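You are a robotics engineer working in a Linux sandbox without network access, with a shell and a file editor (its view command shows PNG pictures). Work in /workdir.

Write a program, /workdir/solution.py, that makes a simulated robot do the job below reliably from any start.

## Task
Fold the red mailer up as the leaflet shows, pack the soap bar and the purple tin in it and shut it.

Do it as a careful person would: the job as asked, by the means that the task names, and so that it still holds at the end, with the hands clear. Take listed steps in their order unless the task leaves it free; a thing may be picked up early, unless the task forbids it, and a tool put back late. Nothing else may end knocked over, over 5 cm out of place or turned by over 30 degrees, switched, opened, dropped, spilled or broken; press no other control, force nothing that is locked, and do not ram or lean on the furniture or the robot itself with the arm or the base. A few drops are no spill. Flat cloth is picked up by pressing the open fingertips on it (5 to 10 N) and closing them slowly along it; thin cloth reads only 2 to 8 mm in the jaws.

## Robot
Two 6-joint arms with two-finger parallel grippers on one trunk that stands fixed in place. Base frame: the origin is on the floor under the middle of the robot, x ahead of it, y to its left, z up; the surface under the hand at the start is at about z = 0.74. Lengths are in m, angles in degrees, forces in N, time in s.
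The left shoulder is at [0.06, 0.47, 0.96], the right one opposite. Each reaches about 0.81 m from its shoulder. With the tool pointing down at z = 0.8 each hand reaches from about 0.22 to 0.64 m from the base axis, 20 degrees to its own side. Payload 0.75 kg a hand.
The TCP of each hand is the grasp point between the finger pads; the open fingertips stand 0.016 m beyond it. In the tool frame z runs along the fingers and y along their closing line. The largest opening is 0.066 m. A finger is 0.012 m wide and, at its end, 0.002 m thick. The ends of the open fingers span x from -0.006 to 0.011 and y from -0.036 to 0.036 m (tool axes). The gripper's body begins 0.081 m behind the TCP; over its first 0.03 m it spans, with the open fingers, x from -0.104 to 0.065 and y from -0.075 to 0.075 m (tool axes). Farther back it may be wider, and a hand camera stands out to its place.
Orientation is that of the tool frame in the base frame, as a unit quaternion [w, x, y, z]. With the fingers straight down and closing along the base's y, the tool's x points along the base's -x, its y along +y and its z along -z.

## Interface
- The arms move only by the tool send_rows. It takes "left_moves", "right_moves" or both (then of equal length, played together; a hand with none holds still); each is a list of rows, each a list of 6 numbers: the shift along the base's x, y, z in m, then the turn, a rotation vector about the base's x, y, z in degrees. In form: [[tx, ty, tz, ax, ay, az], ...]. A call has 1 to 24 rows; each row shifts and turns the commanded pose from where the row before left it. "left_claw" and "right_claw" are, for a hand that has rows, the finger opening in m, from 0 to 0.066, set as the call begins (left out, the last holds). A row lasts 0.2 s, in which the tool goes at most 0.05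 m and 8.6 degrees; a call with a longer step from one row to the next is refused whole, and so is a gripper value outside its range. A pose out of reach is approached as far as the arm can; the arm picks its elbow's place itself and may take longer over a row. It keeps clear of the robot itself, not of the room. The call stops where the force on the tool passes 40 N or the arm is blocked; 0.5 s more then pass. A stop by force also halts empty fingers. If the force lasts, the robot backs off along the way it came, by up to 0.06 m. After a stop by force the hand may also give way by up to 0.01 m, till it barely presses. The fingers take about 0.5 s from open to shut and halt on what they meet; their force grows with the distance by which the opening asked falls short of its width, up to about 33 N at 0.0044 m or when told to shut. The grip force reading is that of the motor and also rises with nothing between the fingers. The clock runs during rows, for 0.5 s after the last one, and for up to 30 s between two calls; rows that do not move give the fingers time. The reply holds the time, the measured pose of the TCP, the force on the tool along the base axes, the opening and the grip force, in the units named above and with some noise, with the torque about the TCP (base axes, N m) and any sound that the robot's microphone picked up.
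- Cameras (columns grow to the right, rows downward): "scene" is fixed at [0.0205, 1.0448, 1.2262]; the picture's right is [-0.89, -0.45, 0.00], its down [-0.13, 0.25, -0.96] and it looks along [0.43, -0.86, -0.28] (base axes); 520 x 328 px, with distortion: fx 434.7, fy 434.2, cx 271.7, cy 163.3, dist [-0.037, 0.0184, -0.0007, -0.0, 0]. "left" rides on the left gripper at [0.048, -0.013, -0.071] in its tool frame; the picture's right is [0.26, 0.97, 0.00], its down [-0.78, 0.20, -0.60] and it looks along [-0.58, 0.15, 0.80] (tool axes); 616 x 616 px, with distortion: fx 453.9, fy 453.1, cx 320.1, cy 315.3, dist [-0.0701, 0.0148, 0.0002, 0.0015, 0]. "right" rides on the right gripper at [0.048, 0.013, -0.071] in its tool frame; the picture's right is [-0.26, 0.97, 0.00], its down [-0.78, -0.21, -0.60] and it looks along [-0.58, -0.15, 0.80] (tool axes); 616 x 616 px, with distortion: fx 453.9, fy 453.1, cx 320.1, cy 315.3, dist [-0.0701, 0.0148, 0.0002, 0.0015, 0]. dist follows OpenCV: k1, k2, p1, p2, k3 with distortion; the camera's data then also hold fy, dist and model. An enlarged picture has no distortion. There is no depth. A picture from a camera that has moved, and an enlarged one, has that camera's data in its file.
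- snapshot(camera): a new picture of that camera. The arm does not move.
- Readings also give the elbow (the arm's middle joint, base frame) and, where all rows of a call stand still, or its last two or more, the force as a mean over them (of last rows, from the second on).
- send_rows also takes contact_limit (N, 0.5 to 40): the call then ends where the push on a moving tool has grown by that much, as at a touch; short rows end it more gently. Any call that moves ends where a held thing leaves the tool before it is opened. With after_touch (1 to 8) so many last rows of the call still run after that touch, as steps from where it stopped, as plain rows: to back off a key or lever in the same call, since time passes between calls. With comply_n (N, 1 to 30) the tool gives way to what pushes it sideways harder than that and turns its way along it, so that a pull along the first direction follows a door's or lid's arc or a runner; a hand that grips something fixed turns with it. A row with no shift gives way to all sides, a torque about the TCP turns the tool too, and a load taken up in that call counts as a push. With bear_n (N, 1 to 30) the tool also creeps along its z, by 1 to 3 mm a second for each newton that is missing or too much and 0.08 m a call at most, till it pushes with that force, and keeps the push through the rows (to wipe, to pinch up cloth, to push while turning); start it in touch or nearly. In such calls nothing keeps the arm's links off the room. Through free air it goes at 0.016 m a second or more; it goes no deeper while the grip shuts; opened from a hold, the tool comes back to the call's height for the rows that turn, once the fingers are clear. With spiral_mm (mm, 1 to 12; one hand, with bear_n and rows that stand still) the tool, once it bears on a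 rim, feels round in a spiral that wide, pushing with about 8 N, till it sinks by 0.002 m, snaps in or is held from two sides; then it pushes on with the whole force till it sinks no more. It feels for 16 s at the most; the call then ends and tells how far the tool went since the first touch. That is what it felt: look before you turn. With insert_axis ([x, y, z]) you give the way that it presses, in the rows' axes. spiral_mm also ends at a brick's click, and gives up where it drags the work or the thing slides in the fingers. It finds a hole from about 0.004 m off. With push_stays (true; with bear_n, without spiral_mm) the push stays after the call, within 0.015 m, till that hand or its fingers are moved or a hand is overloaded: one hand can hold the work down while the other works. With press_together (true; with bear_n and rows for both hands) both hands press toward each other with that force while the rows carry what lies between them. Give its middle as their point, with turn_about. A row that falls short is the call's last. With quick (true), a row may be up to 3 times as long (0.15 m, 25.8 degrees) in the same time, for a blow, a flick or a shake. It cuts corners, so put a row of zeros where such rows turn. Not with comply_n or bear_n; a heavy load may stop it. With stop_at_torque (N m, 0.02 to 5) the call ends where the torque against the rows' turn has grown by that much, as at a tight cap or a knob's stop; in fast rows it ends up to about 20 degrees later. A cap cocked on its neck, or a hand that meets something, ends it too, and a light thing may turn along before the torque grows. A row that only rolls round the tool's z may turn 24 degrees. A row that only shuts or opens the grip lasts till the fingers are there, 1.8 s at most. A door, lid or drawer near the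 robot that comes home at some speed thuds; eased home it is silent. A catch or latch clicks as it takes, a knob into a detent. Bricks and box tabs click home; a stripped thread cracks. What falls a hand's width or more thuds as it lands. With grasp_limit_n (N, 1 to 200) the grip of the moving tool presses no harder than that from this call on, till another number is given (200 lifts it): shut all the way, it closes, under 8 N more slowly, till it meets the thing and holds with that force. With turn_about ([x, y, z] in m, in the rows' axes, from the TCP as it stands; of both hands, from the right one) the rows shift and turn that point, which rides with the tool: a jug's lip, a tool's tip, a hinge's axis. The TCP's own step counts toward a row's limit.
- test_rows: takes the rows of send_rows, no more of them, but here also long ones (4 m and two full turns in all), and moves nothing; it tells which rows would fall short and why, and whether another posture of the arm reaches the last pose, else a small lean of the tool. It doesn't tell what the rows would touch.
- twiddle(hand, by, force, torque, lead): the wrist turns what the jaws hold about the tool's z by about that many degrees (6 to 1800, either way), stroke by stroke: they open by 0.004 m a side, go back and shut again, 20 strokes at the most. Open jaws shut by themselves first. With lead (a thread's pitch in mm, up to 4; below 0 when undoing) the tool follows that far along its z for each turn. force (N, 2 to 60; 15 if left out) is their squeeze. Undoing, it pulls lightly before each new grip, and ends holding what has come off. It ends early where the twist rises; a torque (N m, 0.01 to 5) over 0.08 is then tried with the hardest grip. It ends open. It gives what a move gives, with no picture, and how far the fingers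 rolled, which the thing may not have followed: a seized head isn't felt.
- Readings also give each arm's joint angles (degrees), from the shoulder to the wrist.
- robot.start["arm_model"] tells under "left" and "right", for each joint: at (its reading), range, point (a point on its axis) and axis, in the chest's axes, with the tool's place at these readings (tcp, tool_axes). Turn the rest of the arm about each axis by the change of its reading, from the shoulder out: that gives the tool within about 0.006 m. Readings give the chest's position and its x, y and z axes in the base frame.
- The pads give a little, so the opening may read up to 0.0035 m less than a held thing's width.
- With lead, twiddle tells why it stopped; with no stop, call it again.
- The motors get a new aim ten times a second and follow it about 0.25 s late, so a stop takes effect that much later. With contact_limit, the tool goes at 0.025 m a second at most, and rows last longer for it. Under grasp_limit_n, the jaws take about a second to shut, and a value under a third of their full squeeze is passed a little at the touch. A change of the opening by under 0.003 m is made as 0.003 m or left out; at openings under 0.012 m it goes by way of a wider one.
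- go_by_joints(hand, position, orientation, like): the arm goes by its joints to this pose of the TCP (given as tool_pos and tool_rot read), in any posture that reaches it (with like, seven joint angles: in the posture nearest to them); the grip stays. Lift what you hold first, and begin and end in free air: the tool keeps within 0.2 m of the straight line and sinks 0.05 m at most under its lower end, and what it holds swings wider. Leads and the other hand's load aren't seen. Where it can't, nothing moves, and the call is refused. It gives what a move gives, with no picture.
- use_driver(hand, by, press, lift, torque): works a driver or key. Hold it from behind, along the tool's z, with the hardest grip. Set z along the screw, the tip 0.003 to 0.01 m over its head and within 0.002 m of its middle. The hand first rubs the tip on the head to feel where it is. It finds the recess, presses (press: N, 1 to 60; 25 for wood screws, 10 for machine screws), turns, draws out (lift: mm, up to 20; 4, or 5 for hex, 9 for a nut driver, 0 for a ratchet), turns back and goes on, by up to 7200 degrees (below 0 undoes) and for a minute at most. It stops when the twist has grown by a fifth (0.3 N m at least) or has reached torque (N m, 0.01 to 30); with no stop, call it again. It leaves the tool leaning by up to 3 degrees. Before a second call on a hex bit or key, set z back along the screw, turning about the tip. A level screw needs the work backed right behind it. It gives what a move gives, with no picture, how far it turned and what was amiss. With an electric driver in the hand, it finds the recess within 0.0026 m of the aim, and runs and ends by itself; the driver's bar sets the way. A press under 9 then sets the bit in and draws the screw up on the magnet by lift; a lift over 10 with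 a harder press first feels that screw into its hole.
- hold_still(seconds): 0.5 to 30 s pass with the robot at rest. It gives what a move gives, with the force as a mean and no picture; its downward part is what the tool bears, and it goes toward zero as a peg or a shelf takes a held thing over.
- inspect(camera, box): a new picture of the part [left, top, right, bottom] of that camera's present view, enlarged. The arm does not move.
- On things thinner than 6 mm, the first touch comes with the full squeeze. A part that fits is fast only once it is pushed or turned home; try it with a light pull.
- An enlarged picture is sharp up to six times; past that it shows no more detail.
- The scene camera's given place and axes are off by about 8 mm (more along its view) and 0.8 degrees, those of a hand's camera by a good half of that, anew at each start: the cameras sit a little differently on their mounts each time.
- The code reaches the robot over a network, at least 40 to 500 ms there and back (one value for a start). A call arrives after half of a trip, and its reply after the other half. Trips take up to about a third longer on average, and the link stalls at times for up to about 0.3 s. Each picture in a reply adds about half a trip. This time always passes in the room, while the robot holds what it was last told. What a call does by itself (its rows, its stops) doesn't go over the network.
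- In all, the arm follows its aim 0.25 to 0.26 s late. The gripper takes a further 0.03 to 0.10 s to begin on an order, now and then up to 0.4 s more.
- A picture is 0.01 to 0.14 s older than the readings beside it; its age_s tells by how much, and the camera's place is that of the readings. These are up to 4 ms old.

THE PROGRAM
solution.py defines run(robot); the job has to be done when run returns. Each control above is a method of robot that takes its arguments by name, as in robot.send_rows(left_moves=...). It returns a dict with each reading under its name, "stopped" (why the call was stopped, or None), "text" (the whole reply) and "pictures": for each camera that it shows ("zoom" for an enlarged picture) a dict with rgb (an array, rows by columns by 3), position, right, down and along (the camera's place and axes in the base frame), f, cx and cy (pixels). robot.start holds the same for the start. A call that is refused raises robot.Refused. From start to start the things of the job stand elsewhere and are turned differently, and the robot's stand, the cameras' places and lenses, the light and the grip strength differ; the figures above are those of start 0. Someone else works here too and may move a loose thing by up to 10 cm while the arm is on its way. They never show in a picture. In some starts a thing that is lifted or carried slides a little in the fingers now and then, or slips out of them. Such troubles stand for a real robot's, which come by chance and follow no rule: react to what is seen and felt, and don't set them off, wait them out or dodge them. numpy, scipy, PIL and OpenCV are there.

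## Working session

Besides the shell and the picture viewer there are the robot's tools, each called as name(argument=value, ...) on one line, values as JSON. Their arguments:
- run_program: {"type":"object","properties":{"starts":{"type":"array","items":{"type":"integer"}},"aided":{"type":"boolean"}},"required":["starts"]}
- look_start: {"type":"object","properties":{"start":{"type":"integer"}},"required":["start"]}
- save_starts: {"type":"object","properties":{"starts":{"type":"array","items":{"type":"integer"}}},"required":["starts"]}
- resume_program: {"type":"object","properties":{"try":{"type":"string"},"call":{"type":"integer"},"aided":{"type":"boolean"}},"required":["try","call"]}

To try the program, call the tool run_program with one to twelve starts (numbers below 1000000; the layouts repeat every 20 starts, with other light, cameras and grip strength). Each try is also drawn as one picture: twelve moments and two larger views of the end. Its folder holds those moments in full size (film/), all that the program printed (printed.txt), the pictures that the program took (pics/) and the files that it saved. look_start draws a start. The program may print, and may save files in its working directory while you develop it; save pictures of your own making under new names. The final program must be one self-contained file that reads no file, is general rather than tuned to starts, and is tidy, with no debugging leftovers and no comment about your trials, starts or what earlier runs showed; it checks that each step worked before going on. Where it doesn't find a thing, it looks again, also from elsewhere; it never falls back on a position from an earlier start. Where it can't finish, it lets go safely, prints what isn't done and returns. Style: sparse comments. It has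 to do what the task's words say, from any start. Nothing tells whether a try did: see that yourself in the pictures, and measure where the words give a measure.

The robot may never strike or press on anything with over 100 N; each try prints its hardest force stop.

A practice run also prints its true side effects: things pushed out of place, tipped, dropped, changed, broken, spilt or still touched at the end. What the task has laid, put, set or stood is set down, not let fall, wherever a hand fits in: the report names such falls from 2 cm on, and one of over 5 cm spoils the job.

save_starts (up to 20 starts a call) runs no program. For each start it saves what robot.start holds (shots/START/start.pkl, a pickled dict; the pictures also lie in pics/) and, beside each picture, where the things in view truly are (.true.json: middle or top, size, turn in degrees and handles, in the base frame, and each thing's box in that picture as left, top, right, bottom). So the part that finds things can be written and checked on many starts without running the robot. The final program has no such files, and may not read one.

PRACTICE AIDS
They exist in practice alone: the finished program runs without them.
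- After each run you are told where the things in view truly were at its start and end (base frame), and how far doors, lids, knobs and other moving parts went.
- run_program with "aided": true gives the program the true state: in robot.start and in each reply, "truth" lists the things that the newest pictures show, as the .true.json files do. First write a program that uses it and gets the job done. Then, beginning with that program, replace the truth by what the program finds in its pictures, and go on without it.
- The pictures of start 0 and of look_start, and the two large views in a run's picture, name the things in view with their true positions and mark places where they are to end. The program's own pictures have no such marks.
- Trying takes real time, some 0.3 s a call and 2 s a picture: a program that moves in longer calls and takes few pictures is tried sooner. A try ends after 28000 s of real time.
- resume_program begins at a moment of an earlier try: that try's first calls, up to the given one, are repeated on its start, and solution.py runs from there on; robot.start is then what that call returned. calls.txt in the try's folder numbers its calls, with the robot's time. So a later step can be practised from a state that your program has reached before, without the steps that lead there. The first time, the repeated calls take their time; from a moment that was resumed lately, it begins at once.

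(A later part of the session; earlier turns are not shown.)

run_program(starts=[1,6,14,18,11,16,19,20,22,23,28,35], aided=true)

```text
start 1: the program ran to its end; ended at 1153 s after 691 calls; force stops 0; side effects: gift box left side is still touched; gift box left inner is still touched; picture: runs/056_start1/film.png
truly, at the start (base frame, m): red mailer middle [0.363, 0.002, 0.741], turned -97.0 degrees; soap bar middle [0.655, 0.265, 0.749], turned -63.0 degrees; red mailer inside top [0.367, 0.001, 0.743], turned -97.0 degrees; purple tin middle [0.62, -0.215, 0.749], turned 115.0 degrees; red mailer right outer wall middle [0.348, -0.113, 0.741], turned to -0.0 degrees (shut 90.0, open 0.0); red mailer right wall top middle [0.345, -0.144, 0.741], turned to 0.0 degrees (shut 90.0, open 0.0); red mailer right front ear middle [0.27, -0.096, 0.741], turned to -0.0 degrees (shut 90.0, open 0.0); red mailer right inner wall middle [0.341, -0.174, 0.741], turned to 0.0 degrees (shut 90.0, open 0.0); red mailer right back ear middle [0.429, -0.116, 0.741], turned to 0.0 degrees (shut 90.0, open 0.0); red mailer front wall middle [0.282, 0.012, 0.741], turned to 0.0 degrees (shut 90.0, open 0.0); red mailer back wall middle [0.444, -0.008, 0.741], turned to -0.0 degrees (shut 90.0, open 0.0); red mailer right lid wing middle [0.512, -0.115, 0.741], turned to 0.0 degrees (shut 90.0, open 0.0); red mailer lid middle [0.523, -0.018, 0.741], turned to -0.0 degrees (shut 90.0, open 0.0); red mailer left outer wall middle [0.378, 0.117, 0.741], turned to -0.0 degrees (shut 90.0, open 0.0); red mailer left front ear middle [0.297, 0.12, 0.741], turned to -0.0 degrees (shut 90.0, open 0.0); red mailer left back ear middle [0.456, 0.1, 0.741], turned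 to 0.0 degrees (shut 90.0, open 0.0)
truly, at the end (base frame, m): red mailer middle [0.366, 0.008, 0.742], turned -99.0 degrees; red mailer left wall top middle [0.379, 0.092, 0.797], turned to 82.6 degrees (shut 90.0, open 0.0); red mailer left lid wing middle [0.378, 0.083, 0.775], turned to 92.4 degrees (shut 90.0, open 0.0); red mailer left inner wall middle [0.378, 0.089, 0.77], turned to 97.8 degrees (shut 90.0, open 0.0); red mailer left outer wall middle [0.379, 0.095, 0.769], turned to 89.6 degrees (shut 90.0, open 0.0); red mailer tuck flap middle [0.315, 0.016, 0.77], turned to 89.2 degrees (shut 90.0, open 0.0); red mailer lid middle [0.366, 0.008, 0.795], turned to 90.3 degrees (shut 90.0, open 0.0); red mailer front wall middle [0.312, 0.016, 0.769], turned to 89.3 degrees (shut 90.0, open 0.0); red mailer back wall middle [0.419, -0.001, 0.769], turned to 91.1 degrees (shut 90.0, open 0.0); red mailer right lid wing middle [0.354, -0.068, 0.775], turned to 92.5 degrees (shut 90.0, open 0.0); red mailer right wall top middle [0.353, -0.077, 0.797], turned to 81.2 degrees (shut 90.0, open 0.0); red mailer right inner wall middle [0.353, -0.073, 0.771], turned to 98.0 degrees (shut 90.0, open 0.0); red mailer right outer wall middle [0.352, -0.08, 0.769], turned to 89.6 degrees (shut 90.0, open 0.0); orange salt slab middle [0.33, -0.384, 0.753], turned -94.0 degrees; pink salt slab middle [0.42, -0.386, 0.753], turned -94.0 degrees; red salt slab middle [0.515, -0.386, 0.753], turned -86.0 degrees
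truly, parts that move: red mailer right outer wall turns from 90 (shut) to 0 (open) degrees: -0 at the start, -0 to 90.7 on the way, 89.6 at the end; red mailer right wall top turns from 90 (shut) to 0 (open) degrees: 0 at the start, -0.1 to 98.2 on the way, 81.2 at the end; red mailer right front ear turns from 90 (shut) to 0 (open) degrees: -0 at the start, -20.7 to 161.4 on the way, 89.5 at the end; red mailer right inner wall turns from 90 (shut) to 0 (open) degrees: 0 at the start, 0 to 105.3 on the way, 98 at the end; red mailer right back ear turns from 90 (shut) to 0 (open) degrees: 0 at the start, -39.8 to 154.6 on the way, 89.5 at the end; red mailer front wall turns from 90 (shut) to 0 (open) degrees: 0 at the start, 0 to 143.7 on the way, 89.3 at the end; red mailer back wall turns from 90 (shut) to 0 (open) degrees: -0 at the start, -0 to 151.1 on the way, 91.1 at the end; red mailer right lid wing turns from 90 (shut) to 0 (open) degrees: 0 at the start, -23.1 to 155.4 on the way, 92.5 at the end

start 6: the program ran to its end; ended at 1497 s after 837 calls; force stops 1, the hardest at 40 N; side effects: none; picture: runs/056_start6/film.png
truly, at the start (base frame, m): red mailer middle [0.398, 0.102, 0.741], turned -117.0 degrees; soap bar middle [0.57, 0.239, 0.749], turned 109.0 degrees; red mailer inside top [0.402, 0.1, 0.743], turned -117.0 degrees; purple tin middle [0.5, -0.25, 0.749], turned -28.0 degrees; red mailer left front ear middle [0.376, 0.235, 0.741], turned to -0.0 degrees (shut 90.0, open 0.0); red mailer right inner wall middle [0.318, -0.056, 0.741], turned to 0.0 degrees (shut 90.0, open 0.0); red mailer right wall top middle [0.332, -0.029, 0.741], turned to 0.0 degrees (shut 90.0, open 0.0); red mailer left wall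 top middle [0.465, 0.233, 0.741], turned to 0.0 degrees (shut 90.0, open 0.0); red mailer left inner wall middle [0.479, 0.26, 0.741], turned to 0.0 degrees (shut 90.0, open 0.0); red mailer right outer wall middle [0.346, -0.001, 0.741], turned to -0.0 degrees (shut 90.0, open 0.0); red mailer left outer wall middle [0.451, 0.205, 0.741], turned to -0.0 degrees (shut 90.0, open 0.0); red mailer right back ear middle [0.42, -0.031, 0.741], turned to 0.0 degrees (shut 90.0, open 0.0); red mailer right front ear middle [0.278, 0.042, 0.741], turned to -0.0 degrees (shut 90.0, open 0.0); red mailer front wall middle [0.326, 0.139, 0.741], turned to 0.0 degrees (shut 90.0, open 0.0); red mailer right lid wing middle [0.499, -0.058, 0.741], turned to 0.0 degrees (shut 90.0, open 0.0); red mailer left back ear middle [0.519, 0.162, 0.741], turned to 0.0 degrees (shut 90.0, open 0.0)
truly, at the end (base frame, m): red mailer middle [0.364, -0.007, 0.741], turned -98.0 degrees; red mailer right wall top middle [0.353, -0.091, 0.797], turned to 81.7 degrees (shut 90.0, open 0.0); red mailer left wall top middle [0.376, 0.078, 0.797], turned to 83.3 degrees (shut 90.0, open 0.0); red mailer right outer wall middle [0.352, -0.095, 0.769], turned to 89.5 degrees (shut 90.0, open 0.0); red mailer right inner wall middle [0.353, -0.088, 0.77], turned to 97.5 degrees (shut 90.0, open 0.0); red mailer left outer wall middle [0.377, 0.081, 0.769], turned to 89.5 degrees (shut 90.0, open 0.0); red mailer right lid wing middle [0.355, -0.082, 0.774], turned to 94.5 degrees (shut 90.0, open 0.0); red mailer left inner wall middle [0.376, 0.074, 0.77], turned to 95.9 degrees (shut 90.0, open 0.0); red mailer left lid wing middle [0.375, 0.069, 0.774], turned to 92.1 degrees (shut 90.0,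 open 0.0); orange salt slab middle [0.33, -0.434, 0.753], turned -94.0 degrees; pink salt slab middle [0.42, -0.436, 0.753], turned -94.0 degrees; red mailer lid middle [0.365, -0.007, 0.794], turned to 91.2 degrees (shut 90.0, open 0.0); red mailer front wall middle [0.311, 0.001, 0.769], turned to 89.4 degrees (shut 90.0, open 0.0); red mailer tuck flap middle [0.314, 0.0, 0.768], turned to 88.3 degrees (shut 90.0, open 0.0); red mailer back wall middle [0.417, -0.014, 0.769], turned to 91.1 degrees (shut 90.0, open 0.0); red salt slab middle [0.515, -0.436, 0.753], turned -86.0 degrees
truly, parts that move: red mailer left front ear turns from 90 (shut) to 0 (open) degrees: -0 at the start, -13.2 to 157.6 on the way, 89.5 at the end; red mailer right inner wall turns from 90 (shut) to 0 (open) degrees: 0 at the start, 0 to 105.6 on the way, 97.5 at the end; red mailer right wall top turns from 90 (shut) to 0 (open) degrees: 0 at the start, 0 to 98.3 on the way, 81.7 at the end; red mailer left wall top turns from 90 (shut) to 0 (open) degrees: 0 at the start, -0.1 to 97.4 on the way, 83.3 at the end; red mailer left inner wall turns from 90 (shut) to 0 (open) degrees: 0 at the start, 0 to 99.3 on the way, 95.9 at the end; red mailer right outer wall turns from 90 (shut) to 0 (open) degrees: -0 at the start, -0 to 90.6 on the way, 89.5 at the end; red mailer left outer wall turns from 90 (shut) to 0 (open) degrees: -0 at the start, -0.1 to 90.6 on the way, 89.5 at the end; red mailer right back ear turns from 90 (shut) to 0 (open) degrees: 0 at the start, -27.8 to 155.2 on the way, 89.5 at the end

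start 14: the program ran to its end; ended at 1316 s after 815 calls; force stops 0; side effects: none; picture: runs/056_start14/film.png
truly, at the start (base frame, m): red mailer middle [0.342, 0.035, 0.741], turned -70.0 degrees; soap bar middle [0.499, 0.251, 0.749], turned -148.0 degrees; red mailer inside top [0.346, 0.036, 0.743], turned -70.0 degrees; purple tin middle [0.513, -0.149, 0.749], turned 166.0 degrees; red mailer left back ear middle [0.379, 0.164, 0.741], turned to 0.0 degrees (shut 90.0, open 0.0); red mailer left inner wall middle [0.28, 0.201, 0.741], turned to 0.0 degrees (shut 90.0, open 0.0); red mailer left wall top middle [0.291, 0.172, 0.741], turned to 0.0 degrees (shut 90.0, open 0.0); red mailer left outer wall middle [0.302, 0.143, 0.741], turned to -0.0 degrees (shut 90.0, open 0.0); red mailer left lid wing middle [0.46, 0.182, 0.741], turned to -0.0 degrees (shut 90.0, open 0.0); red mailer left front ear middle [0.229, 0.108, 0.741], turned to -0.0 degrees (shut 90.0, open 0.0); red mailer back wall middle [0.419, 0.063, 0.741], turned to -0.0 degrees (shut 90.0, open 0.0); red mailer right front ear middle [0.305, -0.095, 0.741], turned to -0.0 degrees (shut 90.0, open 0.0); red mailer right wall top middle [0.394, -0.103, 0.741], turned to 0.0 degrees (shut 90.0, open 0.0); red mailer right outer wall middle [0.383, -0.074, 0.741], turned to -0.0 degrees (shut 90.0, open 0.0); red mailer right inner wall middle [0.404, -0.131, 0.741], turned to 0.0 degrees (shut 90.0, open 0.0); red mailer lid middle [0.494, 0.091, 0.741], turned to -0.0 degrees (shut 90.0, open 0.0)
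truly, at the end (base frame, m): red mailer middle [0.361, -0.011, 0.741], turned -100.0 degrees; red mailer right wall top middle [0.346, -0.095, 0.797], turned to 82.0 degrees (shut 90.0, open 0.0); red mailer right outer wall middle [0.346, -0.098, 0.769], turned to 89.5 degrees (shut 90.0, open 0.0); red mailer right inner wall middle [0.347, -0.091, 0.77], turned to 97.2 degrees (shut 90.0, open 0.0); red mailer right lid wing middle [0.348, -0.087, 0.774], turned to 91.2 degrees (shut 90.0, open 0.0); orange salt slab middle [0.33, -0.384, 0.753], turned -94.0 degrees; red mailer left wall top middle [0.376, 0.073, 0.797], turned to 80.3 degrees (shut 90.0, open 0.0); pink salt slab middle [0.42, -0.386, 0.753], turned -94.0 degrees; red mailer left outer wall middle [0.376, 0.076, 0.769], turned to 89.6 degrees (shut 90.0, open 0.0); red mailer left inner wall middle [0.375, 0.069, 0.771], turned to 98.8 degrees (shut 90.0, open 0.0); red mailer left lid wing middle [0.375, 0.065, 0.774], turned to 88.9 degrees (shut 90.0, open 0.0); red mailer lid middle [0.361, -0.011, 0.794], turned to 91.4 degrees (shut 90.0, open 0.0); red salt slab middle [0.515, -0.386, 0.753], turned -86.0 degrees; red mailer back wall middle [0.414, -0.02, 0.769], turned to 91.1 degrees (shut 90.0, open 0.0); red mailer tuck flap middle [0.31, -0.002, 0.768], turned to 88.1 degrees (shut 90.0, open 0.0); red mailer front wall middle [0.307, -0.002, 0.769], turned to 89.3 degrees (shut 90.0, open 0.0)
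truly, parts that move: red mailer left back ear turns from 90 (shut) to 0 (open) degrees: 0 at the start, -29.8 to 150.8 on the way, 89.5 at the end; red mailer left inner wall turns from 90 (shut) to 0 (open) degrees: 0 at the start, 0 to 109.5 on the way, 98.8 at the end; red mailer left wall top turns from 90 (shut) to 0 (open) degrees: 0 at the start, -0.1 to 98.1 on the way, 80.3 at the end; red mailer left outer wall turns from 90 (shut) to 0 (open) degrees: -0 at the start, -0.1 to 90.9 on the way, 89.6 at the end; red mailer left lid wing turns from 90 (shut) to 0 (open) degrees: -0 at the start, -0.9 to 155.1 on the way, 88.9 at the end; red mailer left front ear turns from 90 (shut) to 0 (open) degrees: -0 at the start, -59.2 to 163.8 on the way, 89.5 at the end; red mailer back wall turns from 90 (shut) to 0 (open) degrees: -0 at the start, -0 to 148.8 on the way, 91.1 at the end; red mailer right front ear turns from 90 (shut) to 0 (open) degrees: -0 at the start, -59.2 to 166.8 on the way, 89.5 at the end

start 18: the program ran to its end; ended at 1433 s after 793 calls; force stops 0; side effects: none; picture: runs/056_start18/film.png
truly, at the start (base frame, m): red mailer middle [0.416, 0.046, 0.741], turned 145.0 degrees; soap bar middle [0.582, 0.265, 0.749], turned -155.0 degrees; red mailer inside top [0.413, 0.043, 0.743], turned 145.0 degrees; purple tin middle [0.538, -0.18, 0.749], turned -173.0 degrees; red mailer lid middle [0.324, -0.087, 0.741], turned to -0.0 degrees (shut 90.0, open 0.0); red mailer back wall middle [0.369, -0.021, 0.741], turned to -0.0 degrees (shut 90.0, open 0.0); red mailer left lid wing middle [0.403, -0.142, 0.741], turned to 0.0 degrees (shut 90.0, open 0.0); red mailer tuck flap middle [0.281, -0.149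, 0.741], turned to -0.0 degrees (shut 90.0, open 0.0); red mailer left back ear middle [0.459, -0.081, 0.741], turned to 0.0 degrees (shut 90.0, open 0.0); red mailer right lid wing middle [0.244, -0.032, 0.741], turned to 0.0 degrees (shut 90.0, open 0.0); red mailer right back ear middle [0.281, 0.042, 0.741], turned to 0.0 degrees (shut 90.0, open 0.0); red mailer right front ear middle [0.372, 0.174, 0.741], turned to -0.0 degrees (shut 90.0, open 0.0); red mailer left outer wall middle [0.511, -0.02, 0.741], turned to -0.0 degrees (shut 90.0, open 0.0); red mailer left wall top middle [0.537, -0.037, 0.741], turned to 0.0 degrees (shut 90.0, open 0.0); red mailer right outer wall middle [0.32, 0.112, 0.741], turned to -0.0 degrees (shut 90.0, open 0.0); red mailer right wall top middle [0.295, 0.13, 0.741], turned to 0.0 degrees (shut 90.0, open 0.0)
truly, at the end (base frame, m): red mailer middle [0.373, 0.031, 0.741], turned -110.0 degrees; orange salt slab middle [0.33, -0.334, 0.753], turned -94.0 degrees; red mailer left wall top middle [0.403, 0.111, 0.797], turned to 81.2 degrees (shut 90.0, open 0.0); pink salt slab middle [0.42, -0.336, 0.753], turned -94.0 degrees; red mailer left outer wall middle [0.404, 0.114, 0.769], turned to 89.6 degrees (shut 90.0, open 0.0); red mailer left lid wing middle [0.4, 0.103, 0.774], turned to 91.6 degrees (shut 90.0, open 0.0); red mailer left inner wall middle [0.401, 0.108, 0.771], turned to 97.9 degrees (shut 90.0, open 0.0); red mailer right wall top middle [0.343, -0.049, 0.797], turned to 81.1 degrees (shut 90.0, open 0.0); red mailer right outer wall middle [0.342, -0.052, 0.769], turned to 89.6 degrees (shut 90.0, open 0.0); red mailer lid middle [0.373, 0.031, 0.794], turned to 91.2 degrees (shut 90.0, open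 0.0); red mailer front wall middle [0.322, 0.05, 0.769], turned to 89.2 degrees (shut 90.0, open 0.0); salt peak middle [0.32, -0.454, 0.768], turned -90.0 degrees; red mailer right inner wall middle [0.345, -0.045, 0.771], turned to 98.0 degrees (shut 90.0, open 0.0); red mailer tuck flap middle [0.325, 0.049, 0.768], turned to 88.4 degrees (shut 90.0, open 0.0); red salt slab middle [0.515, -0.336, 0.753], turned -86.0 degrees; red mailer right lid wing middle [0.347, -0.04, 0.774], turned to 93.3 degrees (shut 90.0, open 0.0)
truly, parts that move: red mailer lid turns from 90 (shut) to 0 (open) degrees: -0 at the start, -5.6 to 91.3 on the way, 91.2 at the end; red mailer back wall turns from 90 (shut) to 0 (open) degrees: -0 at the start, -0 to 148.6 on the way, 91.3 at the end; red mailer left lid wing turns from 90 (shut) to 0 (open) degrees: 0 at the start, 0 to 154.5 on the way, 91.6 at the end; red mailer tuck flap turns from 90 (shut) to 0 (open) degrees: -0 at the start, -0 to 138.3 on the way, 88.4 at the end; red mailer left back ear turns from 90 (shut) to 0 (open) degrees: 0 at the start, -29.4 to 154.8 on the way, 89.5 at the end; red mailer right lid wing turns from 90 (shut) to 0 (open) degrees: 0 at the start, -23.6 to 156.6 on the way, 93.3 at the end; red mailer right back ear turns from 90 (shut) to 0 (open) degrees: 0 at the start, -29.4 to 152.8 on the way, 89.5 at the end; red mailer right front ear turns from 90 (shut) to 0 (open) degrees: -0 at the start, -26.7 to 158 on the way, 89.5 at the end

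start 11: the program ran to its end; ended at 1369 s after 832 calls; force stops 0; side effects: none; picture: runs/056_start11/film.png
truly, at the start (base frame, m): red mailer middle [0.355, 0.114, 0.741], turned -90.0 degrees; soap bar middle [0.622, 0.231, 0.749], turned -159.0 degrees; red mailer inside top [0.359, 0.114, 0.743], turned -90.0 degrees; purple tin middle [0.519, -0.192, 0.749], turned -75.0 degrees; red mailer right inner wall middle [0.356, -0.063, 0.741], turned to 0.0 degrees (shut 90.0, open 0.0); red mailer right wall top middle [0.356, -0.033, 0.741], turned to 0.0 degrees (shut 90.0, open 0.0); red mailer right outer wall middle [0.356, -0.002, 0.741], turned to -0.0 degrees (shut 90.0, open 0.0); red mailer right front ear middle [0.275, 0.006, 0.741], turned to -0.0 degrees (shut 90.0, open 0.0); red mailer left outer wall middle [0.355, 0.23, 0.741], turned to -0.0 degrees (shut 90.0, open 0.0); red mailer left wall top middle [0.355, 0.261, 0.741], turned to 0.0 degrees (shut 90.0, open 0.0); red mailer right back ear middle [0.436, 0.006, 0.741], turned to 0.0 degrees (shut 90.0, open 0.0); red mailer left inner wall middle [0.355, 0.291, 0.741], turned to 0.0 degrees (shut 90.0, open 0.0); red mailer left back ear middle [0.435, 0.223, 0.741], turned to 0.0 degrees (shut 90.0, open 0.0); red mailer left front ear middle [0.275, 0.223, 0.741], turned to -0.0 degrees (shut 90.0, open 0.0); red mailer back wall middle [0.437, 0.114, 0.741], turned to -0.0 degrees (shut 90.0, open 0.0); red mailer front wall middle [0.274, 0.114, 0.741], turned to 0.0 degrees (shut 90.0, open 0.0)
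truly, at the end (base frame, m): red mailer middle [0.362, -0.002, 0.741], turned -96.0 degrees; red mailer left wall top middle [0.371, 0.083, 0.797], turned to 81.3 degrees (shut 90.0, open 0.0); red mailer right wall top middle [0.353, -0.086, 0.797], turned to 81.9 degrees (shut 90.0, open 0.0); orange salt slab middle [0.33, -0.384, 0.753], turned -94.0 degrees; red mailer left outer wall middle [0.371, 0.086, 0.769], turned to 89.6 degrees (shut 90.0, open 0.0); red mailer right outer wall middle [0.353, -0.09, 0.769], turned to 89.5 degrees (shut 90.0, open 0.0); red mailer left inner wall middle [0.37, 0.079, 0.771], turned to 97.9 degrees (shut 90.0, open 0.0); red mailer left lid wing middle [0.37, 0.074, 0.774], turned to 91.4 degrees (shut 90.0, open 0.0); red mailer right inner wall middle [0.353, -0.083, 0.77], turned to 97.3 degrees (shut 90.0, open 0.0); red mailer right lid wing middle [0.354, -0.077, 0.774], turned to 93.5 degrees (shut 90.0, open 0.0); pink salt slab middle [0.42, -0.386, 0.753], turned -94.0 degrees; red mailer lid middle [0.362, -0.002, 0.794], turned to 91.3 degrees (shut 90.0, open 0.0); red salt slab middle [0.515, -0.386, 0.753], turned -86.0 degrees; red mailer front wall middle [0.308, 0.004, 0.769], turned to 89.4 degrees (shut 90.0, open 0.0); red mailer tuck flap middle [0.311, 0.004, 0.768], turned to 88.2 degrees (shut 90.0, open 0.0); salt peak middle [0.32, -0.504, 0.768], turned -90.0 degrees
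truly, parts that move: red mailer right inner wall turns from 90 (shut) to 0 (open) degrees: 0 at the start, 0 to 99.7 on the way, 97.3 at the end; red mailer right wall top turns from 90 (shut) to 0 (open) degrees: 0 at the start, -0.4 to 98.2 on the way, 81.9 at the end; red mailer right outer wall turns from 90 (shut) to 0 (open) degrees: -0 at the start, -0.7 to 90.6 on the way, 89.5 at the end; red mailer right front ear turns from 90 (shut) to 0 (open) degrees: -0 at the start, -23.5 to 156.9 on the way, 89.5 at the end; red mailer left outer wall turns from 90 (shut) to 0 (open) degrees: -0 at the start, -0.1 to 91.7 on the way, 89.6 at the end; red mailer left wall top turns from 90 (shut) to 0 (open) degrees: 0 at the start, -0.2 to 97.2 on the way, 81.3 at the end; red mailer right back ear turns from 90 (shut) to 0 (open) degrees: 0 at the start, -27.8 to 152.9 on the way, 89.5 at the end; red mailer left inner wall turns from 90 (shut) to 0 (open) degrees: 0 at the start, 0 to 109.3 on the way, 97.9 at the end

start 16: the program ran to its end; ended at 1636 s after 927 calls; force stops 0; side effects: none; picture: runs/056_start16/film.png
truly, at the start (base frame, m): red mailer middle [0.342, -0.013, 0.741], turned -75.0 degrees; soap bar middle [0.466, 0.207, 0.749], turned -66.0 degrees; red mailer inside top [0.346, -0.012, 0.743], turned -75.0 degrees; purple tin middle [0.609, -0.213, 0.749], turned 24.0 degrees; red mailer left back ear middle [0.392, 0.112, 0.741], turned to 0.0 degrees (shut 90.0, open 0.0); red mailer left lid wing middle [0.474, 0.122, 0.741], turned to 0.0 degrees (shut 90.0, open 0.0); red mailer left outer wall middle [0.312, 0.099, 0.741], turned to -0.0 degrees (shut 90.0, open 0.0); red mailer left wall top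 middle [0.304, 0.129, 0.741], turned to 0.0 degrees (shut 90.0, open 0.0); red mailer left inner wall middle [0.296, 0.158, 0.741], turned to 0.0 degrees (shut 90.0, open 0.0); red mailer back wall middle [0.421, 0.008, 0.741], turned to -0.0 degrees (shut 90.0, open 0.0); red mailer lid middle [0.498, 0.028, 0.741], turned to -0.0 degrees (shut 90.0, open 0.0); red mailer left front ear middle [0.237, 0.071, 0.741], turned to -0.0 degrees (shut 90.0, open 0.0); red mailer tuck flap middle [0.572, 0.048, 0.741], turned to -0.0 degrees (shut 90.0, open 0.0); red mailer right front ear middle [0.293, -0.139, 0.741], turned to -0.0 degrees (shut 90.0, open 0.0); red mailer right outer wall middle [0.372, -0.125, 0.741], turned to -0.0 degrees (shut 90.0, open 0.0); red mailer right wall top middle [0.38, -0.155, 0.741], turned to 0.0 degrees (shut 90.0, open 0.0)
truly, at the end (base frame, m): red mailer middle [0.365, -0.003, 0.741], turned -97.0 degrees; red mailer right wall top middle [0.355, -0.088, 0.797], turned to 82.4 degrees (shut 90.0, open 0.0); red mailer left wall top middle [0.375, 0.081, 0.797], turned to 81.0 degrees (shut 90.0, open 0.0); red mailer right outer wall middle [0.354, -0.091, 0.769], turned to 89.5 degrees (shut 90.0, open 0.0); red mailer right inner wall middle [0.355, -0.084, 0.77], turned to 96.7 degrees (shut 90.0, open 0.0); red mailer right lid wing middle [0.356, -0.079, 0.774], turned to 92.3 degrees (shut 90.0, open 0.0); red mailer left outer wall middle [0.376, 0.085, 0.769], turned to 89.6 degrees (shut 90.0, open 0.0); red mailer left inner wall middle [0.375, 0.078, 0.771], turned to 98.1 degrees (shut 90.0, open 0.0); red mailer left lid wing middle [0.375, 0.072, 0.774], turned to 92.0 degrees (shut 90.0, open 0.0); orange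 salt slab middle [0.33, -0.434, 0.753], turned -94.0 degrees; pink salt slab middle [0.42, -0.436, 0.753], turned -94.0 degrees; red mailer lid middle [0.366, -0.003, 0.794], turned to 91.2 degrees (shut 90.0, open 0.0); red mailer back wall middle [0.418, -0.01, 0.769], turned to 91.1 degrees (shut 90.0, open 0.0); red mailer front wall middle [0.311, 0.003, 0.769], turned to 89.4 degrees (shut 90.0, open 0.0); red mailer tuck flap middle [0.314, 0.003, 0.768], turned to 88.3 degrees (shut 90.0, open 0.0); red salt slab middle [0.515, -0.436, 0.753], turned -86.0 degrees
truly, parts that move: red mailer left back ear turns from 90 (shut) to 0 (open) degrees: 0 at the start, -30.2 to 151 on the way, 89.5 at the end; red mailer left lid wing turns from 90 (shut) to 0 (open) degrees: 0 at the start, -0.4 to 154.5 on the way, 92 at the end; red mailer left outer wall turns from 90 (shut) to 0 (open) degrees: -0 at the start, -0.1 to 91.5 on the way, 89.6 at the end; red mailer left wall top turns from 90 (shut) to 0 (open) degrees: 0 at the start, -0.1 to 97.5 on the way, 81 at the end; red mailer left inner wall turns from 90 (shut) to 0 (open) degrees: 0 at the start, 0 to 110 on the way, 98.1 at the end; red mailer back wall turns from 90 (shut) to 0 (open) degrees: -0 at the start, -0 to 148.8 on the way, 91.1 at the end; red mailer lid turns from 90 (shut) to 0 (open) degrees: -0 at the start, -4.7 to 91.5 on the way, 91.2 at the end; red mailer left front ear turns from 90 (shut) to 0 (open) degrees: -0 at the start, -20.5 to 164.7 on the way, 89.5 at the end

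start 19: the program ran to its end; ended at 1526 s after 774 calls; force stops 1, the hardest at 40 N; side effects: none; picture: runs/056_start19/film.png
truly, at the start (base frame, m): red mailer middle [0.356, -0.033, 0.741], turned -105.0 degrees; soap bar middle [0.532, 0.153, 0.749], turned 45.0 degrees; red mailer inside top [0.36, -0.034, 0.743], turned -105.0 degrees; purple tin middle [0.443, -0.336, 0.749], turned 56.0 degrees; red mailer right back ear middle [0.404, -0.159, 0.741], turned to 0.0 degrees (shut 90.0, open 0.0); red mailer right inner wall middle [0.309, -0.204, 0.741], turned to 0.0 degrees (shut 90.0, open 0.0); red mailer right lid wing middle [0.486, -0.17, 0.741], turned to 0.0 degrees (shut 90.0, open 0.0); red mailer right wall top middle [0.317, -0.175, 0.741], turned to 0.0 degrees (shut 90.0, open 0.0); red mailer right outer wall middle [0.325, -0.145, 0.741], turned to -0.0 degrees (shut 90.0, open 0.0); red mailer left front ear middle [0.307, 0.093, 0.741], turned to -0.0 degrees (shut 90.0, open 0.0); red mailer front wall middle [0.277, -0.012, 0.741], turned to 0.0 degrees (shut 90.0, open 0.0); red mailer left outer wall middle [0.387, 0.079, 0.741], turned to -0.0 degrees (shut 90.0, open 0.0); red mailer back wall middle [0.434, -0.055, 0.741], turned to -0.0 degrees (shut 90.0, open 0.0); pink salt slab middle [0.42, -0.486, 0.753], turned -94.0 degrees; red mailer left wall top middle [0.395, 0.108, 0.741], turned to 0.0 degrees (shut 90.0, open 0.0); red mailer lid middle [0.511, -0.076, 0.741], turned to -0.0 degrees (shut 90.0, open 0.0)
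truly, at the end (base frame, m): red mailer middle [0.361, -0.004, 0.741], turned -97.0 degrees; red mailer right wall top middle [0.351, -0.089, 0.797], turned to 82.0 degrees (shut 90.0, open 0.0); red mailer left wall top middle [0.371, 0.08, 0.797], turned to 81.6 degrees (shut 90.0, open 0.0); red mailer right outer wall middle [0.35, -0.092, 0.769], turned to 89.5 degrees (shut 90.0, open 0.0); red mailer right inner wall middle [0.351, -0.085, 0.77], turned to 97.1 degrees (shut 90.0, open 0.0); red mailer right lid wing middle [0.352, -0.081, 0.774], turned to 91.3 degrees (shut 90.0, open 0.0); red mailer left outer wall middle [0.371, 0.083, 0.769], turned to 89.5 degrees (shut 90.0, open 0.0); red mailer left inner wall middle [0.37, 0.076, 0.77], turned to 97.6 degrees (shut 90.0, open 0.0); red mailer left lid wing middle [0.37, 0.071, 0.774], turned to 93.8 degrees (shut 90.0, open 0.0); red mailer lid middle [0.361, -0.005, 0.794], turned to 91.4 degrees (shut 90.0, open 0.0); orange salt slab middle [0.33, -0.484, 0.753], turned -94.0 degrees; red mailer front wall middle [0.307, 0.002, 0.769], turned to 89.4 degrees (shut 90.0, open 0.0); red mailer tuck flap middle [0.31, 0.002, 0.768], turned to 88.1 degrees (shut 90.0, open 0.0); red mailer back wall middle [0.414, -0.011, 0.769], turned to 91.1 degrees (shut 90.0, open 0.0); pink salt slab middle [0.42, -0.486, 0.753], turned -94.0 degrees; red salt slab middle [0.515, -0.486, 0.753], turned -86.0 degrees
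truly, parts that move: red mailer right back ear turns from 90 (shut) to 0 (open) degrees: 0 at the start, -34.2 to 155 on the way, 89.5 at the end; red mailer right inner wall turns from 90 (shut) to 0 (open) degrees: 0 at the start, 0 to 100.1 on the way, 97.1 at the end; red mailer right lid wing turns from 90 (shut) to 0 (open) degrees: 0 at the start, -23.4 to 154.8 on the way, 91.3 at the end; red mailer right wall top turns from 90 (shut) to 0 (open) degrees: 0 at the start, -0.1 to 98.5 on the way, 82 at the end; red mailer right outer wall turns from 90 (shut) to 0 (open) degrees: -0 at the start, -0 to 90.6 on the way, 89.5 at the end; red mailer left front ear turns from 90 (shut) to 0 (open) degrees: -0 at the start, -24.7 to 166.6 on the way, 89.5 at the end; red mailer front wall turns from 90 (shut) to 0 (open) degrees: 0 at the start, 0 to 145.2 on the way, 89.4 at the end; red mailer left outer wall turns from 90 (shut) to 0 (open) degrees: -0 at the start, -0.1 to 91.2 on the way, 89.5 at the end

start 20: the program ran to its end; ended at 1289 s after 772 calls; force stops 0; side effects: gift box left side is still touched; gift box left inner is still touched; picture: runs/056_start20/film.png
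truly, at the start (base frame, m): red mailer middle [0.385, -0.067, 0.741], turned -121.0 degrees; soap bar middle [0.564, 0.173, 0.749], turned 92.0 degrees; red mailer inside top [0.388, -0.069, 0.743], turned -121.0 degrees; purple tin middle [0.601, -0.363, 0.749], turned 20.0 degrees; frosted glass tube middle [0.32, -0.69, 0.799], turned -90.0 degrees; bulb block middle [0.32, -0.76, 0.751], turned -90.0 degrees; salt peak middle [0.32, -0.604, 0.768], turned -90.0 degrees; brass heat plate middle [0.32, -0.91, 0.744], turned -90.0 degrees; red switch middle [0.485, -0.785, 0.773], turned to -12.0 degrees (shut -12.0, open 12.0); wooden lamp foot middle [0.485, -0.715, 0.767], turned -90.0 degrees; red mailer left front ear middle [0.373, 0.067, 0.741], turned to -0.0 degrees (shut 90.0, open 0.0); red mailer front wall middle [0.316, -0.025, 0.741], turned to 0.0 degrees (shut 90.0, open 0.0); red mailer left outer wall middle [0.446, 0.032, 0.741], turned to -0.0 degrees (shut 90.0, open 0.0); orange salt slab middle [0.33, -0.484, 0.753], turned -94.0 degrees; red mailer left wall top middle [0.462, 0.058, 0.741], turned to 0.0 degrees (shut 90.0, open 0.0); red mailer left inner wall middle [0.478, 0.084, 0.741], turned to 0.0 degrees (shut 90.0, open 0.0)
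truly, at the end (base frame, m): red mailer middle [0.363, -0.001, 0.742], turned -98.0 degrees; red mailer left wall top middle [0.374, 0.084, 0.797], turned to 82.1 degrees (shut 90.0, open 0.0); red mailer left lid wing middle [0.373, 0.075, 0.776], turned to 91.7 degrees (shut 90.0, open 0.0); red mailer left inner wall middle [0.374, 0.08, 0.77], turned to 98.3 degrees (shut 90.0, open 0.0); red mailer left outer wall middle [0.375, 0.087, 0.769], turned to 89.6 degrees (shut 90.0, open 0.0); red mailer lid middle [0.363, -0.001, 0.796], turned to 89.8 degrees (shut 90.0, open 0.0); red mailer tuck flap middle [0.312, 0.006, 0.771], turned to 89.8 degrees (shut 90.0, open 0.0); red mailer front wall middle [0.309, 0.007, 0.769], turned to 89.3 degrees (shut 90.0, open 0.0); red mailer back wall middle [0.416, -0.008, 0.769], turned to 91.1 degrees (shut 90.0, open 0.0); red mailer right lid wing middle [0.352, -0.076, 0.776], turned to 92.6 degrees (shut 90.0, open 0.0); red mailer right wall top middle [0.351, -0.085, 0.797], turned to 81.4 degrees (shut 90.0, open 0.0); red mailer right inner wall middle [0.352, -0.081, 0.771], turned to 97.8 degrees (shut 90.0, open 0.0); red mailer right outer wall middle [0.351, -0.088, 0.769], turned to 89.6 degrees (shut 90.0, open 0.0); orange salt slab middle [0.33, -0.484, 0.753], turned -94.0 degrees; pink salt slab middle [0.42, -0.486, 0.753], turned -94.0 degrees; red salt slab middle [0.515, -0.486, 0.753], turned -86.0 degrees
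truly, parts that move: red switch turns from -12 (shut) to 12 (open) degrees: -12 at the start, -12 to -12 on the way, -12 at the end; red mailer left front ear turns from 90 (shut) to 0 (open) degrees: -0 at the start, -27.9 to 162.9 on the way, 89.5 at the end; red mailer front wall turns from 90 (shut) to 0 (open) degrees: 0 at the start, 0 to 146.9 on the way, 89.3 at the end; red mailer left outer wall turns from 90 (shut) to 0 (open) degrees: -0 at the start, -0.1 to 90.8 on the way, 89.6 at the end; red mailer left wall top turns from 90 (shut) to 0 (open) degrees: 0 at the start, -0.1 to 97.9 on the way, 82.1 at the end; red mailer left inner wall turns from 90 (shut) to 0 (open) degrees: 0 at the start, 0 to 101 on the way, 98.3 at the end; red mailer right inner wall turns from 90 (shut) to 0 (open) degrees: 0 at the start, 0 to 109.1 on the way, 97.8 at the end; red mailer right wall top turns from 90 (shut) to 0 (open) degrees: 0 at the start, -0.1 to 98.4 on the way, 81.4 at the end

start 22: the program ran to its end; ended at 1170 s after 721 calls; force stops 0; side effects: none; picture: runs/056_start22/film.png
truly, at the start (base frame, m): red mailer middle [0.362, -0.053, 0.741], turned -157.0 degrees; soap bar middle [0.376, 0.127, 0.749], turned -100.0 degrees; red mailer inside top [0.364, -0.056, 0.743], turned -157.0 degrees; purple tin middle [0.482, -0.405, 0.749], turned -154.0 degrees; red mailer right lid wing middle [0.336, -0.24, 0.741], turned to 0.0 degrees (shut 90.0, open 0.0); red mailer lid middle [0.425, -0.201, 0.741], turned to -0.0 degrees (shut 90.0, open 0.0); red mailer tuck flap middle [0.455, -0.271, 0.741], turned to -0.0 degrees (shut 90.0, open 0.0); red mailer right back ear middle [0.293, -0.169, 0.741], turned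 to 0.0 degrees (shut 90.0, open 0.0); red mailer back wall middle [0.394, -0.128, 0.741], turned to -0.0 degrees (shut 90.0, open 0.0); red mailer left lid wing middle [0.515, -0.164, 0.741], turned to 0.0 degrees (shut 90.0, open 0.0); red mailer front wall middle [0.331, 0.022, 0.741], turned to 0.0 degrees (shut 90.0, open 0.0); red mailer right outer wall middle [0.255, -0.098, 0.741], turned to -0.0 degrees (shut 90.0, open 0.0); red mailer left back ear middle [0.493, -0.084, 0.741], turned to 0.0 degrees (shut 90.0, open 0.0); red mailer left front ear middle [0.431, 0.063, 0.741], turned to -0.0 degrees (shut 90.0, open 0.0); red mailer right wall top middle [0.227, -0.11, 0.741], turned to 0.0 degrees (shut 90.0, open 0.0); red mailer right inner wall middle [0.199, -0.122, 0.741], turned to 0.0 degrees (shut 90.0, open 0.0)
truly, at the end (base frame, m): red mailer middle [0.364, -0.007, 0.741], turned -103.0 degrees; red mailer right wall top middle [0.345, -0.09, 0.797], turned to 82.1 degrees (shut 90.0, open 0.0); red mailer left wall top middle [0.383, 0.076, 0.797], turned to 81.3 degrees (shut 90.0, open 0.0); red mailer right outer wall middle [0.344, -0.094, 0.769], turned to 89.5 degrees (shut 90.0, open 0.0); red mailer right inner wall middle [0.346, -0.087, 0.77], turned to 97.1 degrees (shut 90.0, open 0.0); red mailer right lid wing middle [0.347, -0.082, 0.774], turned to 91.9 degrees (shut 90.0, open 0.0); red mailer left outer wall middle [0.383, 0.079, 0.769], turned to 89.6 degrees (shut 90.0, open 0.0); red mailer left inner wall middle [0.382, 0.072, 0.771], turned to 97.9 degrees (shut 90.0, open 0.0); red mailer left lid wing middle [0.381, 0.067, 0.774], turned to 90.8 degrees (shut 90.0, open 0.0); red mailer lid middle [0.364, -0.007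, 0.794], turned to 91.4 degrees (shut 90.0, open 0.0); red mailer front wall middle [0.311, 0.005, 0.769], turned to 89.4 degrees (shut 90.0, open 0.0); red mailer tuck flap middle [0.314, 0.004, 0.768], turned to 88.1 degrees (shut 90.0, open 0.0); red mailer back wall middle [0.416, -0.019, 0.769], turned to 91.1 degrees (shut 90.0, open 0.0); pink salt slab middle [0.37, -0.536, 0.753], turned -94.0 degrees; orange salt slab middle [0.28, -0.534, 0.753], turned -94.0 degrees; red salt slab middle [0.465, -0.536, 0.753], turned -86.0 degrees
truly, parts that move: red mailer right lid wing turns from 90 (shut) to 0 (open) degrees: 0 at the start, -23.3 to 154.2 on the way, 91.9 at the end; red mailer lid turns from 90 (shut) to 0 (open) degrees: -0 at the start, -5.4 to 91.5 on the way, 91.4 at the end; red mailer tuck flap turns from 90 (shut) to 0 (open) degrees: -0 at the start, -0 to 133.9 on the way, 88.1 at the end; red mailer right back ear turns from 90 (shut) to 0 (open) degrees: 0 at the start, -31 to 154.5 on the way, 89.5 at the end; red mailer back wall turns from 90 (shut) to 0 (open) degrees: -0 at the start, -0 to 149 on the way, 91.1 at the end; red mailer left lid wing turns from 90 (shut) to 0 (open) degrees: 0 at the start, -1.3 to 153.6 on the way, 90.8 at the end; red mailer front wall turns from 90 (shut) to 0 (open) degrees: 0 at the start, 0 to 142.9 on the way, 89.4 at the end; red mailer right outer wall turns from 90 (shut) to 0 (open) degrees: -0 at the start, -0.1 to 90.6 on the way, 89.5 at the end

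start 23: the program ran to its end; ended at 1282 s after 754 calls; force stops 0; side effects: gift box left side is still touched; gift box left inner is still touched; picture: runs/056_start23/film.png
truly, at the start (base frame, m): red mailer middle [0.376, 0.051, 0.741], turned -110.0 degrees; soap bar middle [0.585, 0.167, 0.749], turned 161.0 degrees; red mailer inside top [0.379, 0.049, 0.743], turned -110.0 degrees; purple tin middle [0.526, -0.19, 0.749], turned -16.0 degrees; red mailer right inner wall middle [0.316, -0.116, 0.741], turned to 0.0 degrees (shut 90.0, open 0.0); red mailer right wall top middle [0.326, -0.087, 0.741], turned to 0.0 degrees (shut 90.0, open 0.0); red mailer right outer wall middle [0.336, -0.058, 0.741], turned to -0.0 degrees (shut 90.0, open 0.0); red mailer right back ear middle [0.414, -0.078, 0.741], turned to 0.0 degrees (shut 90.0, open 0.0); red mailer right front ear middle [0.263, -0.024, 0.741], turned to -0.0 degrees (shut 90.0, open 0.0); red mailer left front ear middle [0.337, 0.18, 0.741], turned to -0.0 degrees (shut 90.0, open 0.0); red mailer front wall middle [0.299, 0.078, 0.741], turned to 0.0 degrees (shut 90.0, open 0.0); red mailer left outer wall middle [0.415, 0.16, 0.741], turned to -0.0 degrees (shut 90.0, open 0.0); red mailer left wall top middle [0.425, 0.189, 0.741], turned to 0.0 degrees (shut 90.0, open 0.0); red mailer right lid wing middle [0.496, -0.095, 0.741], turned to 0.0 degrees (shut 90.0, open 0.0); red mailer left inner wall middle [0.435, 0.218, 0.741], turned to 0.0 degrees (shut 90.0, open 0.0); red mailer back wall middle [0.452, 0.023, 0.741], turned to -0.0 degrees (shut 90.0, open 0.0)
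truly, at the end (base frame, m): red mailer middle [0.365, 0.0, 0.742], turned -98.0 degrees; red mailer left wall top middle [0.378, 0.084, 0.797], turned to 83.5 degrees (shut 90.0, open 0.0); red mailer left lid wing middle [0.377, 0.075, 0.775], turned to 92.5 degrees (shut 90.0, open 0.0); red mailer left inner wall middle [0.377, 0.081, 0.77], turned to 96.9 degrees (shut 90.0, open 0.0); red mailer left outer wall middle [0.378, 0.087, 0.769], turned to 89.6 degrees (shut 90.0, open 0.0); red mailer tuck flap middle [0.314, 0.007, 0.769], turned to 88.4 degrees (shut 90.0, open 0.0); red mailer lid middle [0.366, 0.0, 0.795], turned to 91.1 degrees (shut 90.0, open 0.0); red mailer front wall middle [0.311, 0.008, 0.769], turned to 89.4 degrees (shut 90.0, open 0.0); red mailer back wall middle [0.418, -0.008, 0.769], turned to 91.1 degrees (shut 90.0, open 0.0); red mailer right lid wing middle [0.354, -0.076, 0.775], turned to 91.5 degrees (shut 90.0, open 0.0); red mailer right wall top middle [0.353, -0.085, 0.797], turned to 82.5 degrees (shut 90.0, open 0.0); red mailer right inner wall middle [0.353, -0.081, 0.77], turned to 96.7 degrees (shut 90.0, open 0.0); red mailer right outer wall middle [0.352, -0.088, 0.769], turned to 89.5 degrees (shut 90.0, open 0.0); orange salt slab middle [0.33, -0.434, 0.753], turned -94.0 degrees; pink salt slab middle [0.42, -0.436, 0.753], turned -94.0 degrees; red salt slab middle [0.515, -0.436, 0.753], turned -86.0 degrees
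truly, parts that move: red mailer right inner wall turns from 90 (shut) to 0 (open) degrees: 0 at the start, 0 to 99.5 on the way, 96.7 at the end; red mailer right wall top turns from 90 (shut) to 0 (open) degrees: 0 at the start, 0 to 98.4 on the way, 82.5 at the end; red mailer right outer wall turns from 90 (shut) to 0 (open) degrees: -0 at the start, -0 to 90.6 on the way, 89.5 at the end; red mailer right back ear turns from 90 (shut) to 0 (open) degrees: 0 at the start, -32.5 to 153.5 on the way, 89.5 at the end; red mailer right front ear turns from 90 (shut) to 0 (open) degrees: -0 at the start, -20.5 to 157 on the way, 89.5 at the end; red mailer left front ear turns from 90 (shut) to 0 (open) degrees: -0 at the start, -20.5 to 164.6 on the way, 89.5 at the end; red mailer front wall turns from 90 (shut) to 0 (open) degrees: 0 at the start, 0 to 143.6 on the way, 89.4 at the end; red mailer left outer wall turns from 90 (shut) to 0 (open) degrees: -0 at the start, -0.1 to 90.9 on the way, 89.6 at the end

start 28: the program ran to its end; ended at 1397 s after 847 calls; force stops 0; side effects: none; picture: runs/056_start28/film.png
truly, at the start (base frame, m): red mailer middle [0.391, 0.03, 0.741], turned -13.0 degrees; soap bar middle [0.584, 0.214, 0.749], turned -113.0 degrees; red mailer inside top [0.391, 0.034, 0.743], turned -13.0 degrees; purple tin middle [0.572, -0.252, 0.749], turned 140.0 degrees; red mailer front wall middle [0.373, -0.049, 0.741], turned to 0.0 degrees (shut 90.0, open 0.0); red mailer right front ear middle [0.479, -0.072, 0.741], turned to -0.0 degrees (shut 90.0, open 0.0); red mailer left front ear middle [0.267, -0.024, 0.741], turned to -0.0 degrees (shut 90.0, open 0.0); red mailer right outer wall middle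 [0.504, 0.004, 0.741], turned to -0.0 degrees (shut 90.0, open 0.0); red mailer right wall top middle [0.534, -0.003, 0.741], turned to 0.0 degrees (shut 90.0, open 0.0); red mailer left outer wall middle [0.277, 0.055, 0.741], turned to -0.0 degrees (shut 90.0, open 0.0); red mailer right inner wall middle [0.563, -0.009, 0.741], turned to 0.0 degrees (shut 90.0, open 0.0); pink salt slab middle [0.42, -0.436, 0.753], turned -94.0 degrees; red mailer left wall top middle [0.247, 0.062, 0.741], turned to -0.0 degrees (shut 90.0, open 0.0); red mailer back wall middle [0.409, 0.109, 0.741], turned to -0.0 degrees (shut 90.0, open 0.0); red mailer left inner wall middle [0.218, 0.069, 0.741], turned to -0.0 degrees (shut 90.0, open 0.0); red mailer right back ear middle [0.514, 0.084, 0.741], turned to 0.0 degrees (shut 90.0, open 0.0)
truly, at the end (base frame, m): red mailer middle [0.346, -0.013, 0.741], turned -104.0 degrees; red mailer right wall top middle [0.325, -0.096, 0.797], turned to 82.8 degrees (shut 90.0, open 0.0); red mailer left wall top middle [0.367, 0.069, 0.797], turned to 80.7 degrees (shut 90.0, open 0.0); red mailer right outer wall middle [0.324, -0.099, 0.769], turned to 89.5 degrees (shut 90.0, open 0.0); red mailer right inner wall middle [0.326, -0.092, 0.77], turned to 96.4 degrees (shut 90.0, open 0.0); red mailer right lid wing middle [0.328, -0.088, 0.774], turned to 91.0 degrees (shut 90.0, open 0.0); red mailer left outer wall middle [0.368, 0.073, 0.769], turned to 89.6 degrees (shut 90.0, open 0.0); red mailer left inner wall middle [0.366, 0.066, 0.771], turned to 98.4 degrees (shut 90.0, open 0.0); red mailer left lid wing middle [0.365, 0.061, 0.774], turned to 89.9 degrees (shut 90.0, open 0.0); orange salt slab middle [0.33,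 -0.434, 0.753], turned -94.0 degrees; pink salt slab middle [0.42, -0.436, 0.753], turned -94.0 degrees; red mailer lid middle [0.346, -0.013, 0.794], turned to 91.5 degrees (shut 90.0, open 0.0); red mailer back wall middle [0.398, -0.026, 0.769], turned to 91.1 degrees (shut 90.0, open 0.0); red mailer front wall middle [0.293, 0.0, 0.769], turned to 89.4 degrees (shut 90.0, open 0.0); red mailer tuck flap middle [0.296, -0.001, 0.768], turned to 88.1 degrees (shut 90.0, open 0.0); red salt slab middle [0.515, -0.436, 0.753], turned -86.0 degrees
truly, parts that move: red mailer front wall turns from 90 (shut) to 0 (open) degrees: 0 at the start, 0 to 141.5 on the way, 89.4 at the end; red mailer right front ear turns from 90 (shut) to 0 (open) degrees: -0 at the start, -14.1 to 158.1 on the way, 89.5 at the end; red mailer left front ear turns from 90 (shut) to 0 (open) degrees: -0 at the start, -14.1 to 163.1 on the way, 89.5 at the end; red mailer right outer wall turns from 90 (shut) to 0 (open) degrees: -0 at the start, -0 to 90.6 on the way, 89.5 at the end; red mailer right wall top turns from 90 (shut) to 0 (open) degrees: 0 at the start, -0.1 to 98.4 on the way, 82.8 at the end; red mailer left outer wall turns from 90 (shut) to 0 (open) degrees: -0 at the start, -0.1 to 91 on the way, 89.6 at the end; red mailer right inner wall turns from 90 (shut) to 0 (open) degrees: 0 at the start, 0 to 99.1 on the way, 96.4 at the end; red mailer left wall top turns from 90 (shut) to 0 (open) degrees: -0 at the start, -0.7 to 96.4 on the way, 80.7 at the end

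start 35: the program ran to its end; ended at 1020 s after 640 calls; force stops 0; side effects: none; picture: runs/056_start35/film.png
truly, at the start (base frame, m): red mailer middle [0.398, 0.083, 0.741], turned -166.0 degrees; soap bar middle [0.543, 0.237, 0.749], turned -7.0 degrees; red mailer inside top [0.399, 0.079, 0.743], turned -166.0 degrees; purple tin middle [0.567, -0.255, 0.749], turned 10.0 degrees; frosted glass tube middle [0.32, -0.64, 0.799], turned -90.0 degrees; bulb block middle [0.32, -0.71, 0.751], turned -90.0 degrees; red switch middle [0.485, -0.735, 0.773], turned to -12.0 degrees (shut -12.0, open 12.0); salt peak middle [0.32, -0.554, 0.768], turned -90.0 degrees; wooden lamp foot middle [0.485, -0.665, 0.767], turned -90.0 degrees; brass heat plate middle [0.32, -0.86, 0.744], turned -90.0 degrees; red mailer right front ear middle [0.274, 0.136, 0.741], turned to -0.0 degrees (shut 90.0, open 0.0); red mailer front wall middle [0.379, 0.162, 0.741], turned to 0.0 degrees (shut 90.0, open 0.0); red mailer right outer wall middle [0.286, 0.056, 0.741], turned to -0.0 degrees (shut 90.0, open 0.0); red mailer right inner wall middle [0.226, 0.042, 0.741], turned to -0.0 degrees (shut 90.0, open 0.0); red mailer left front ear middle [0.485, 0.187, 0.741], turned to -0.0 degrees (shut 90.0, open 0.0); orange salt slab middle [0.33, -0.434, 0.753], turned -94.0 degrees
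truly, at the end (base frame, m): red mailer middle [0.369, 0.001, 0.741], turned -98.0 degrees; soap bar middle [0.377, 0.03, 0.752], turned -8.0 degrees; red mailer inside top [0.373, 0.0, 0.743], turned -98.0 degrees; purple tin middle [0.662, -0.341, 0.749], turned 30.0 degrees; red mailer right lid wing middle [0.411, -0.103, 0.85], turned to 0.2 degrees (shut 90.0, open 0.0); red mailer left lid wing middle [0.438, 0.089, 0.85], turned to 0.1 degrees (shut 90.0, open 0.0); red mailer left wall top middle [0.381, 0.085, 0.797], turned to 80.2 degrees (shut 90.0, open 0.0); red mailer right wall top middle [0.358, -0.084, 0.797], turned to 81.3 degrees (shut 90.0, open 0.0); red mailer left front ear middle [0.351, 0.089, 0.768], turned to 89.5 degrees (shut 90.0, open 0.0); red mailer left outer wall middle [0.381, 0.088, 0.769], turned to 89.6 degrees (shut 90.0, open 0.0); red mailer left inner wall middle [0.38, 0.081, 0.771], turned to 98.9 degrees (shut 90.0, open 0.0); red mailer right outer wall middle [0.357, -0.087, 0.769], turned to 89.5 degrees (shut 90.0, open 0.0); red mailer right inner wall middle [0.358, -0.08, 0.771], turned to 97.9 degrees (shut 90.0, open 0.0); red mailer right back ear middle [0.388, -0.088, 0.768], turned to 89.5 degrees (shut 90.0, open 0.0); red mailer left back ear middle [0.411, 0.081, 0.768], turned to 89.5 degrees (shut 90.0, open 0.0); red mailer tuck flap middle [0.425, -0.007, 0.925], turned to 0.1 degrees (shut 90.0, open 0.0)
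truly, parts that move: red switch turns from -12 (shut) to 12 (open) degrees: -12 at the start, -12 to -12 on the way, -12 at the end; red mailer right front ear turns from 90 (shut) to 0 (open) degrees: -0 at the start, -25 to 157.4 on the way, 89.5 at the end; red mailer front wall turns from 90 (shut) to 0 (open) degrees: 0 at the start, 0 to 145.2 on the way, 89.3 at the end; red mailer right outer wall turns from 90 (shut) to 0 (open) degrees: -0 at the start, -0 to 90.6 on the way, 89.5 at the end; red mailer right inner wall turns from 90 (shut) to 0 (open) degrees: -0 at the start, -0 to 100.5 on the way, 97.9 at the end; red mailer left front ear turns from 90 (shut) to 0 (open) degrees: -0 at the start, -25 to 165.4 on the way, 89.5 at the end; red mailer right lid wing turns from 90 (shut) to 0 (open) degrees: 0 at the start, -23.1 to 57.5 on the way, 0.2 at the end; red mailer tuck flap turns from 90 (shut) to 0 (open) degrees: -0 at the start, -0 to 0.1 on the way, 0.1 at the end
```

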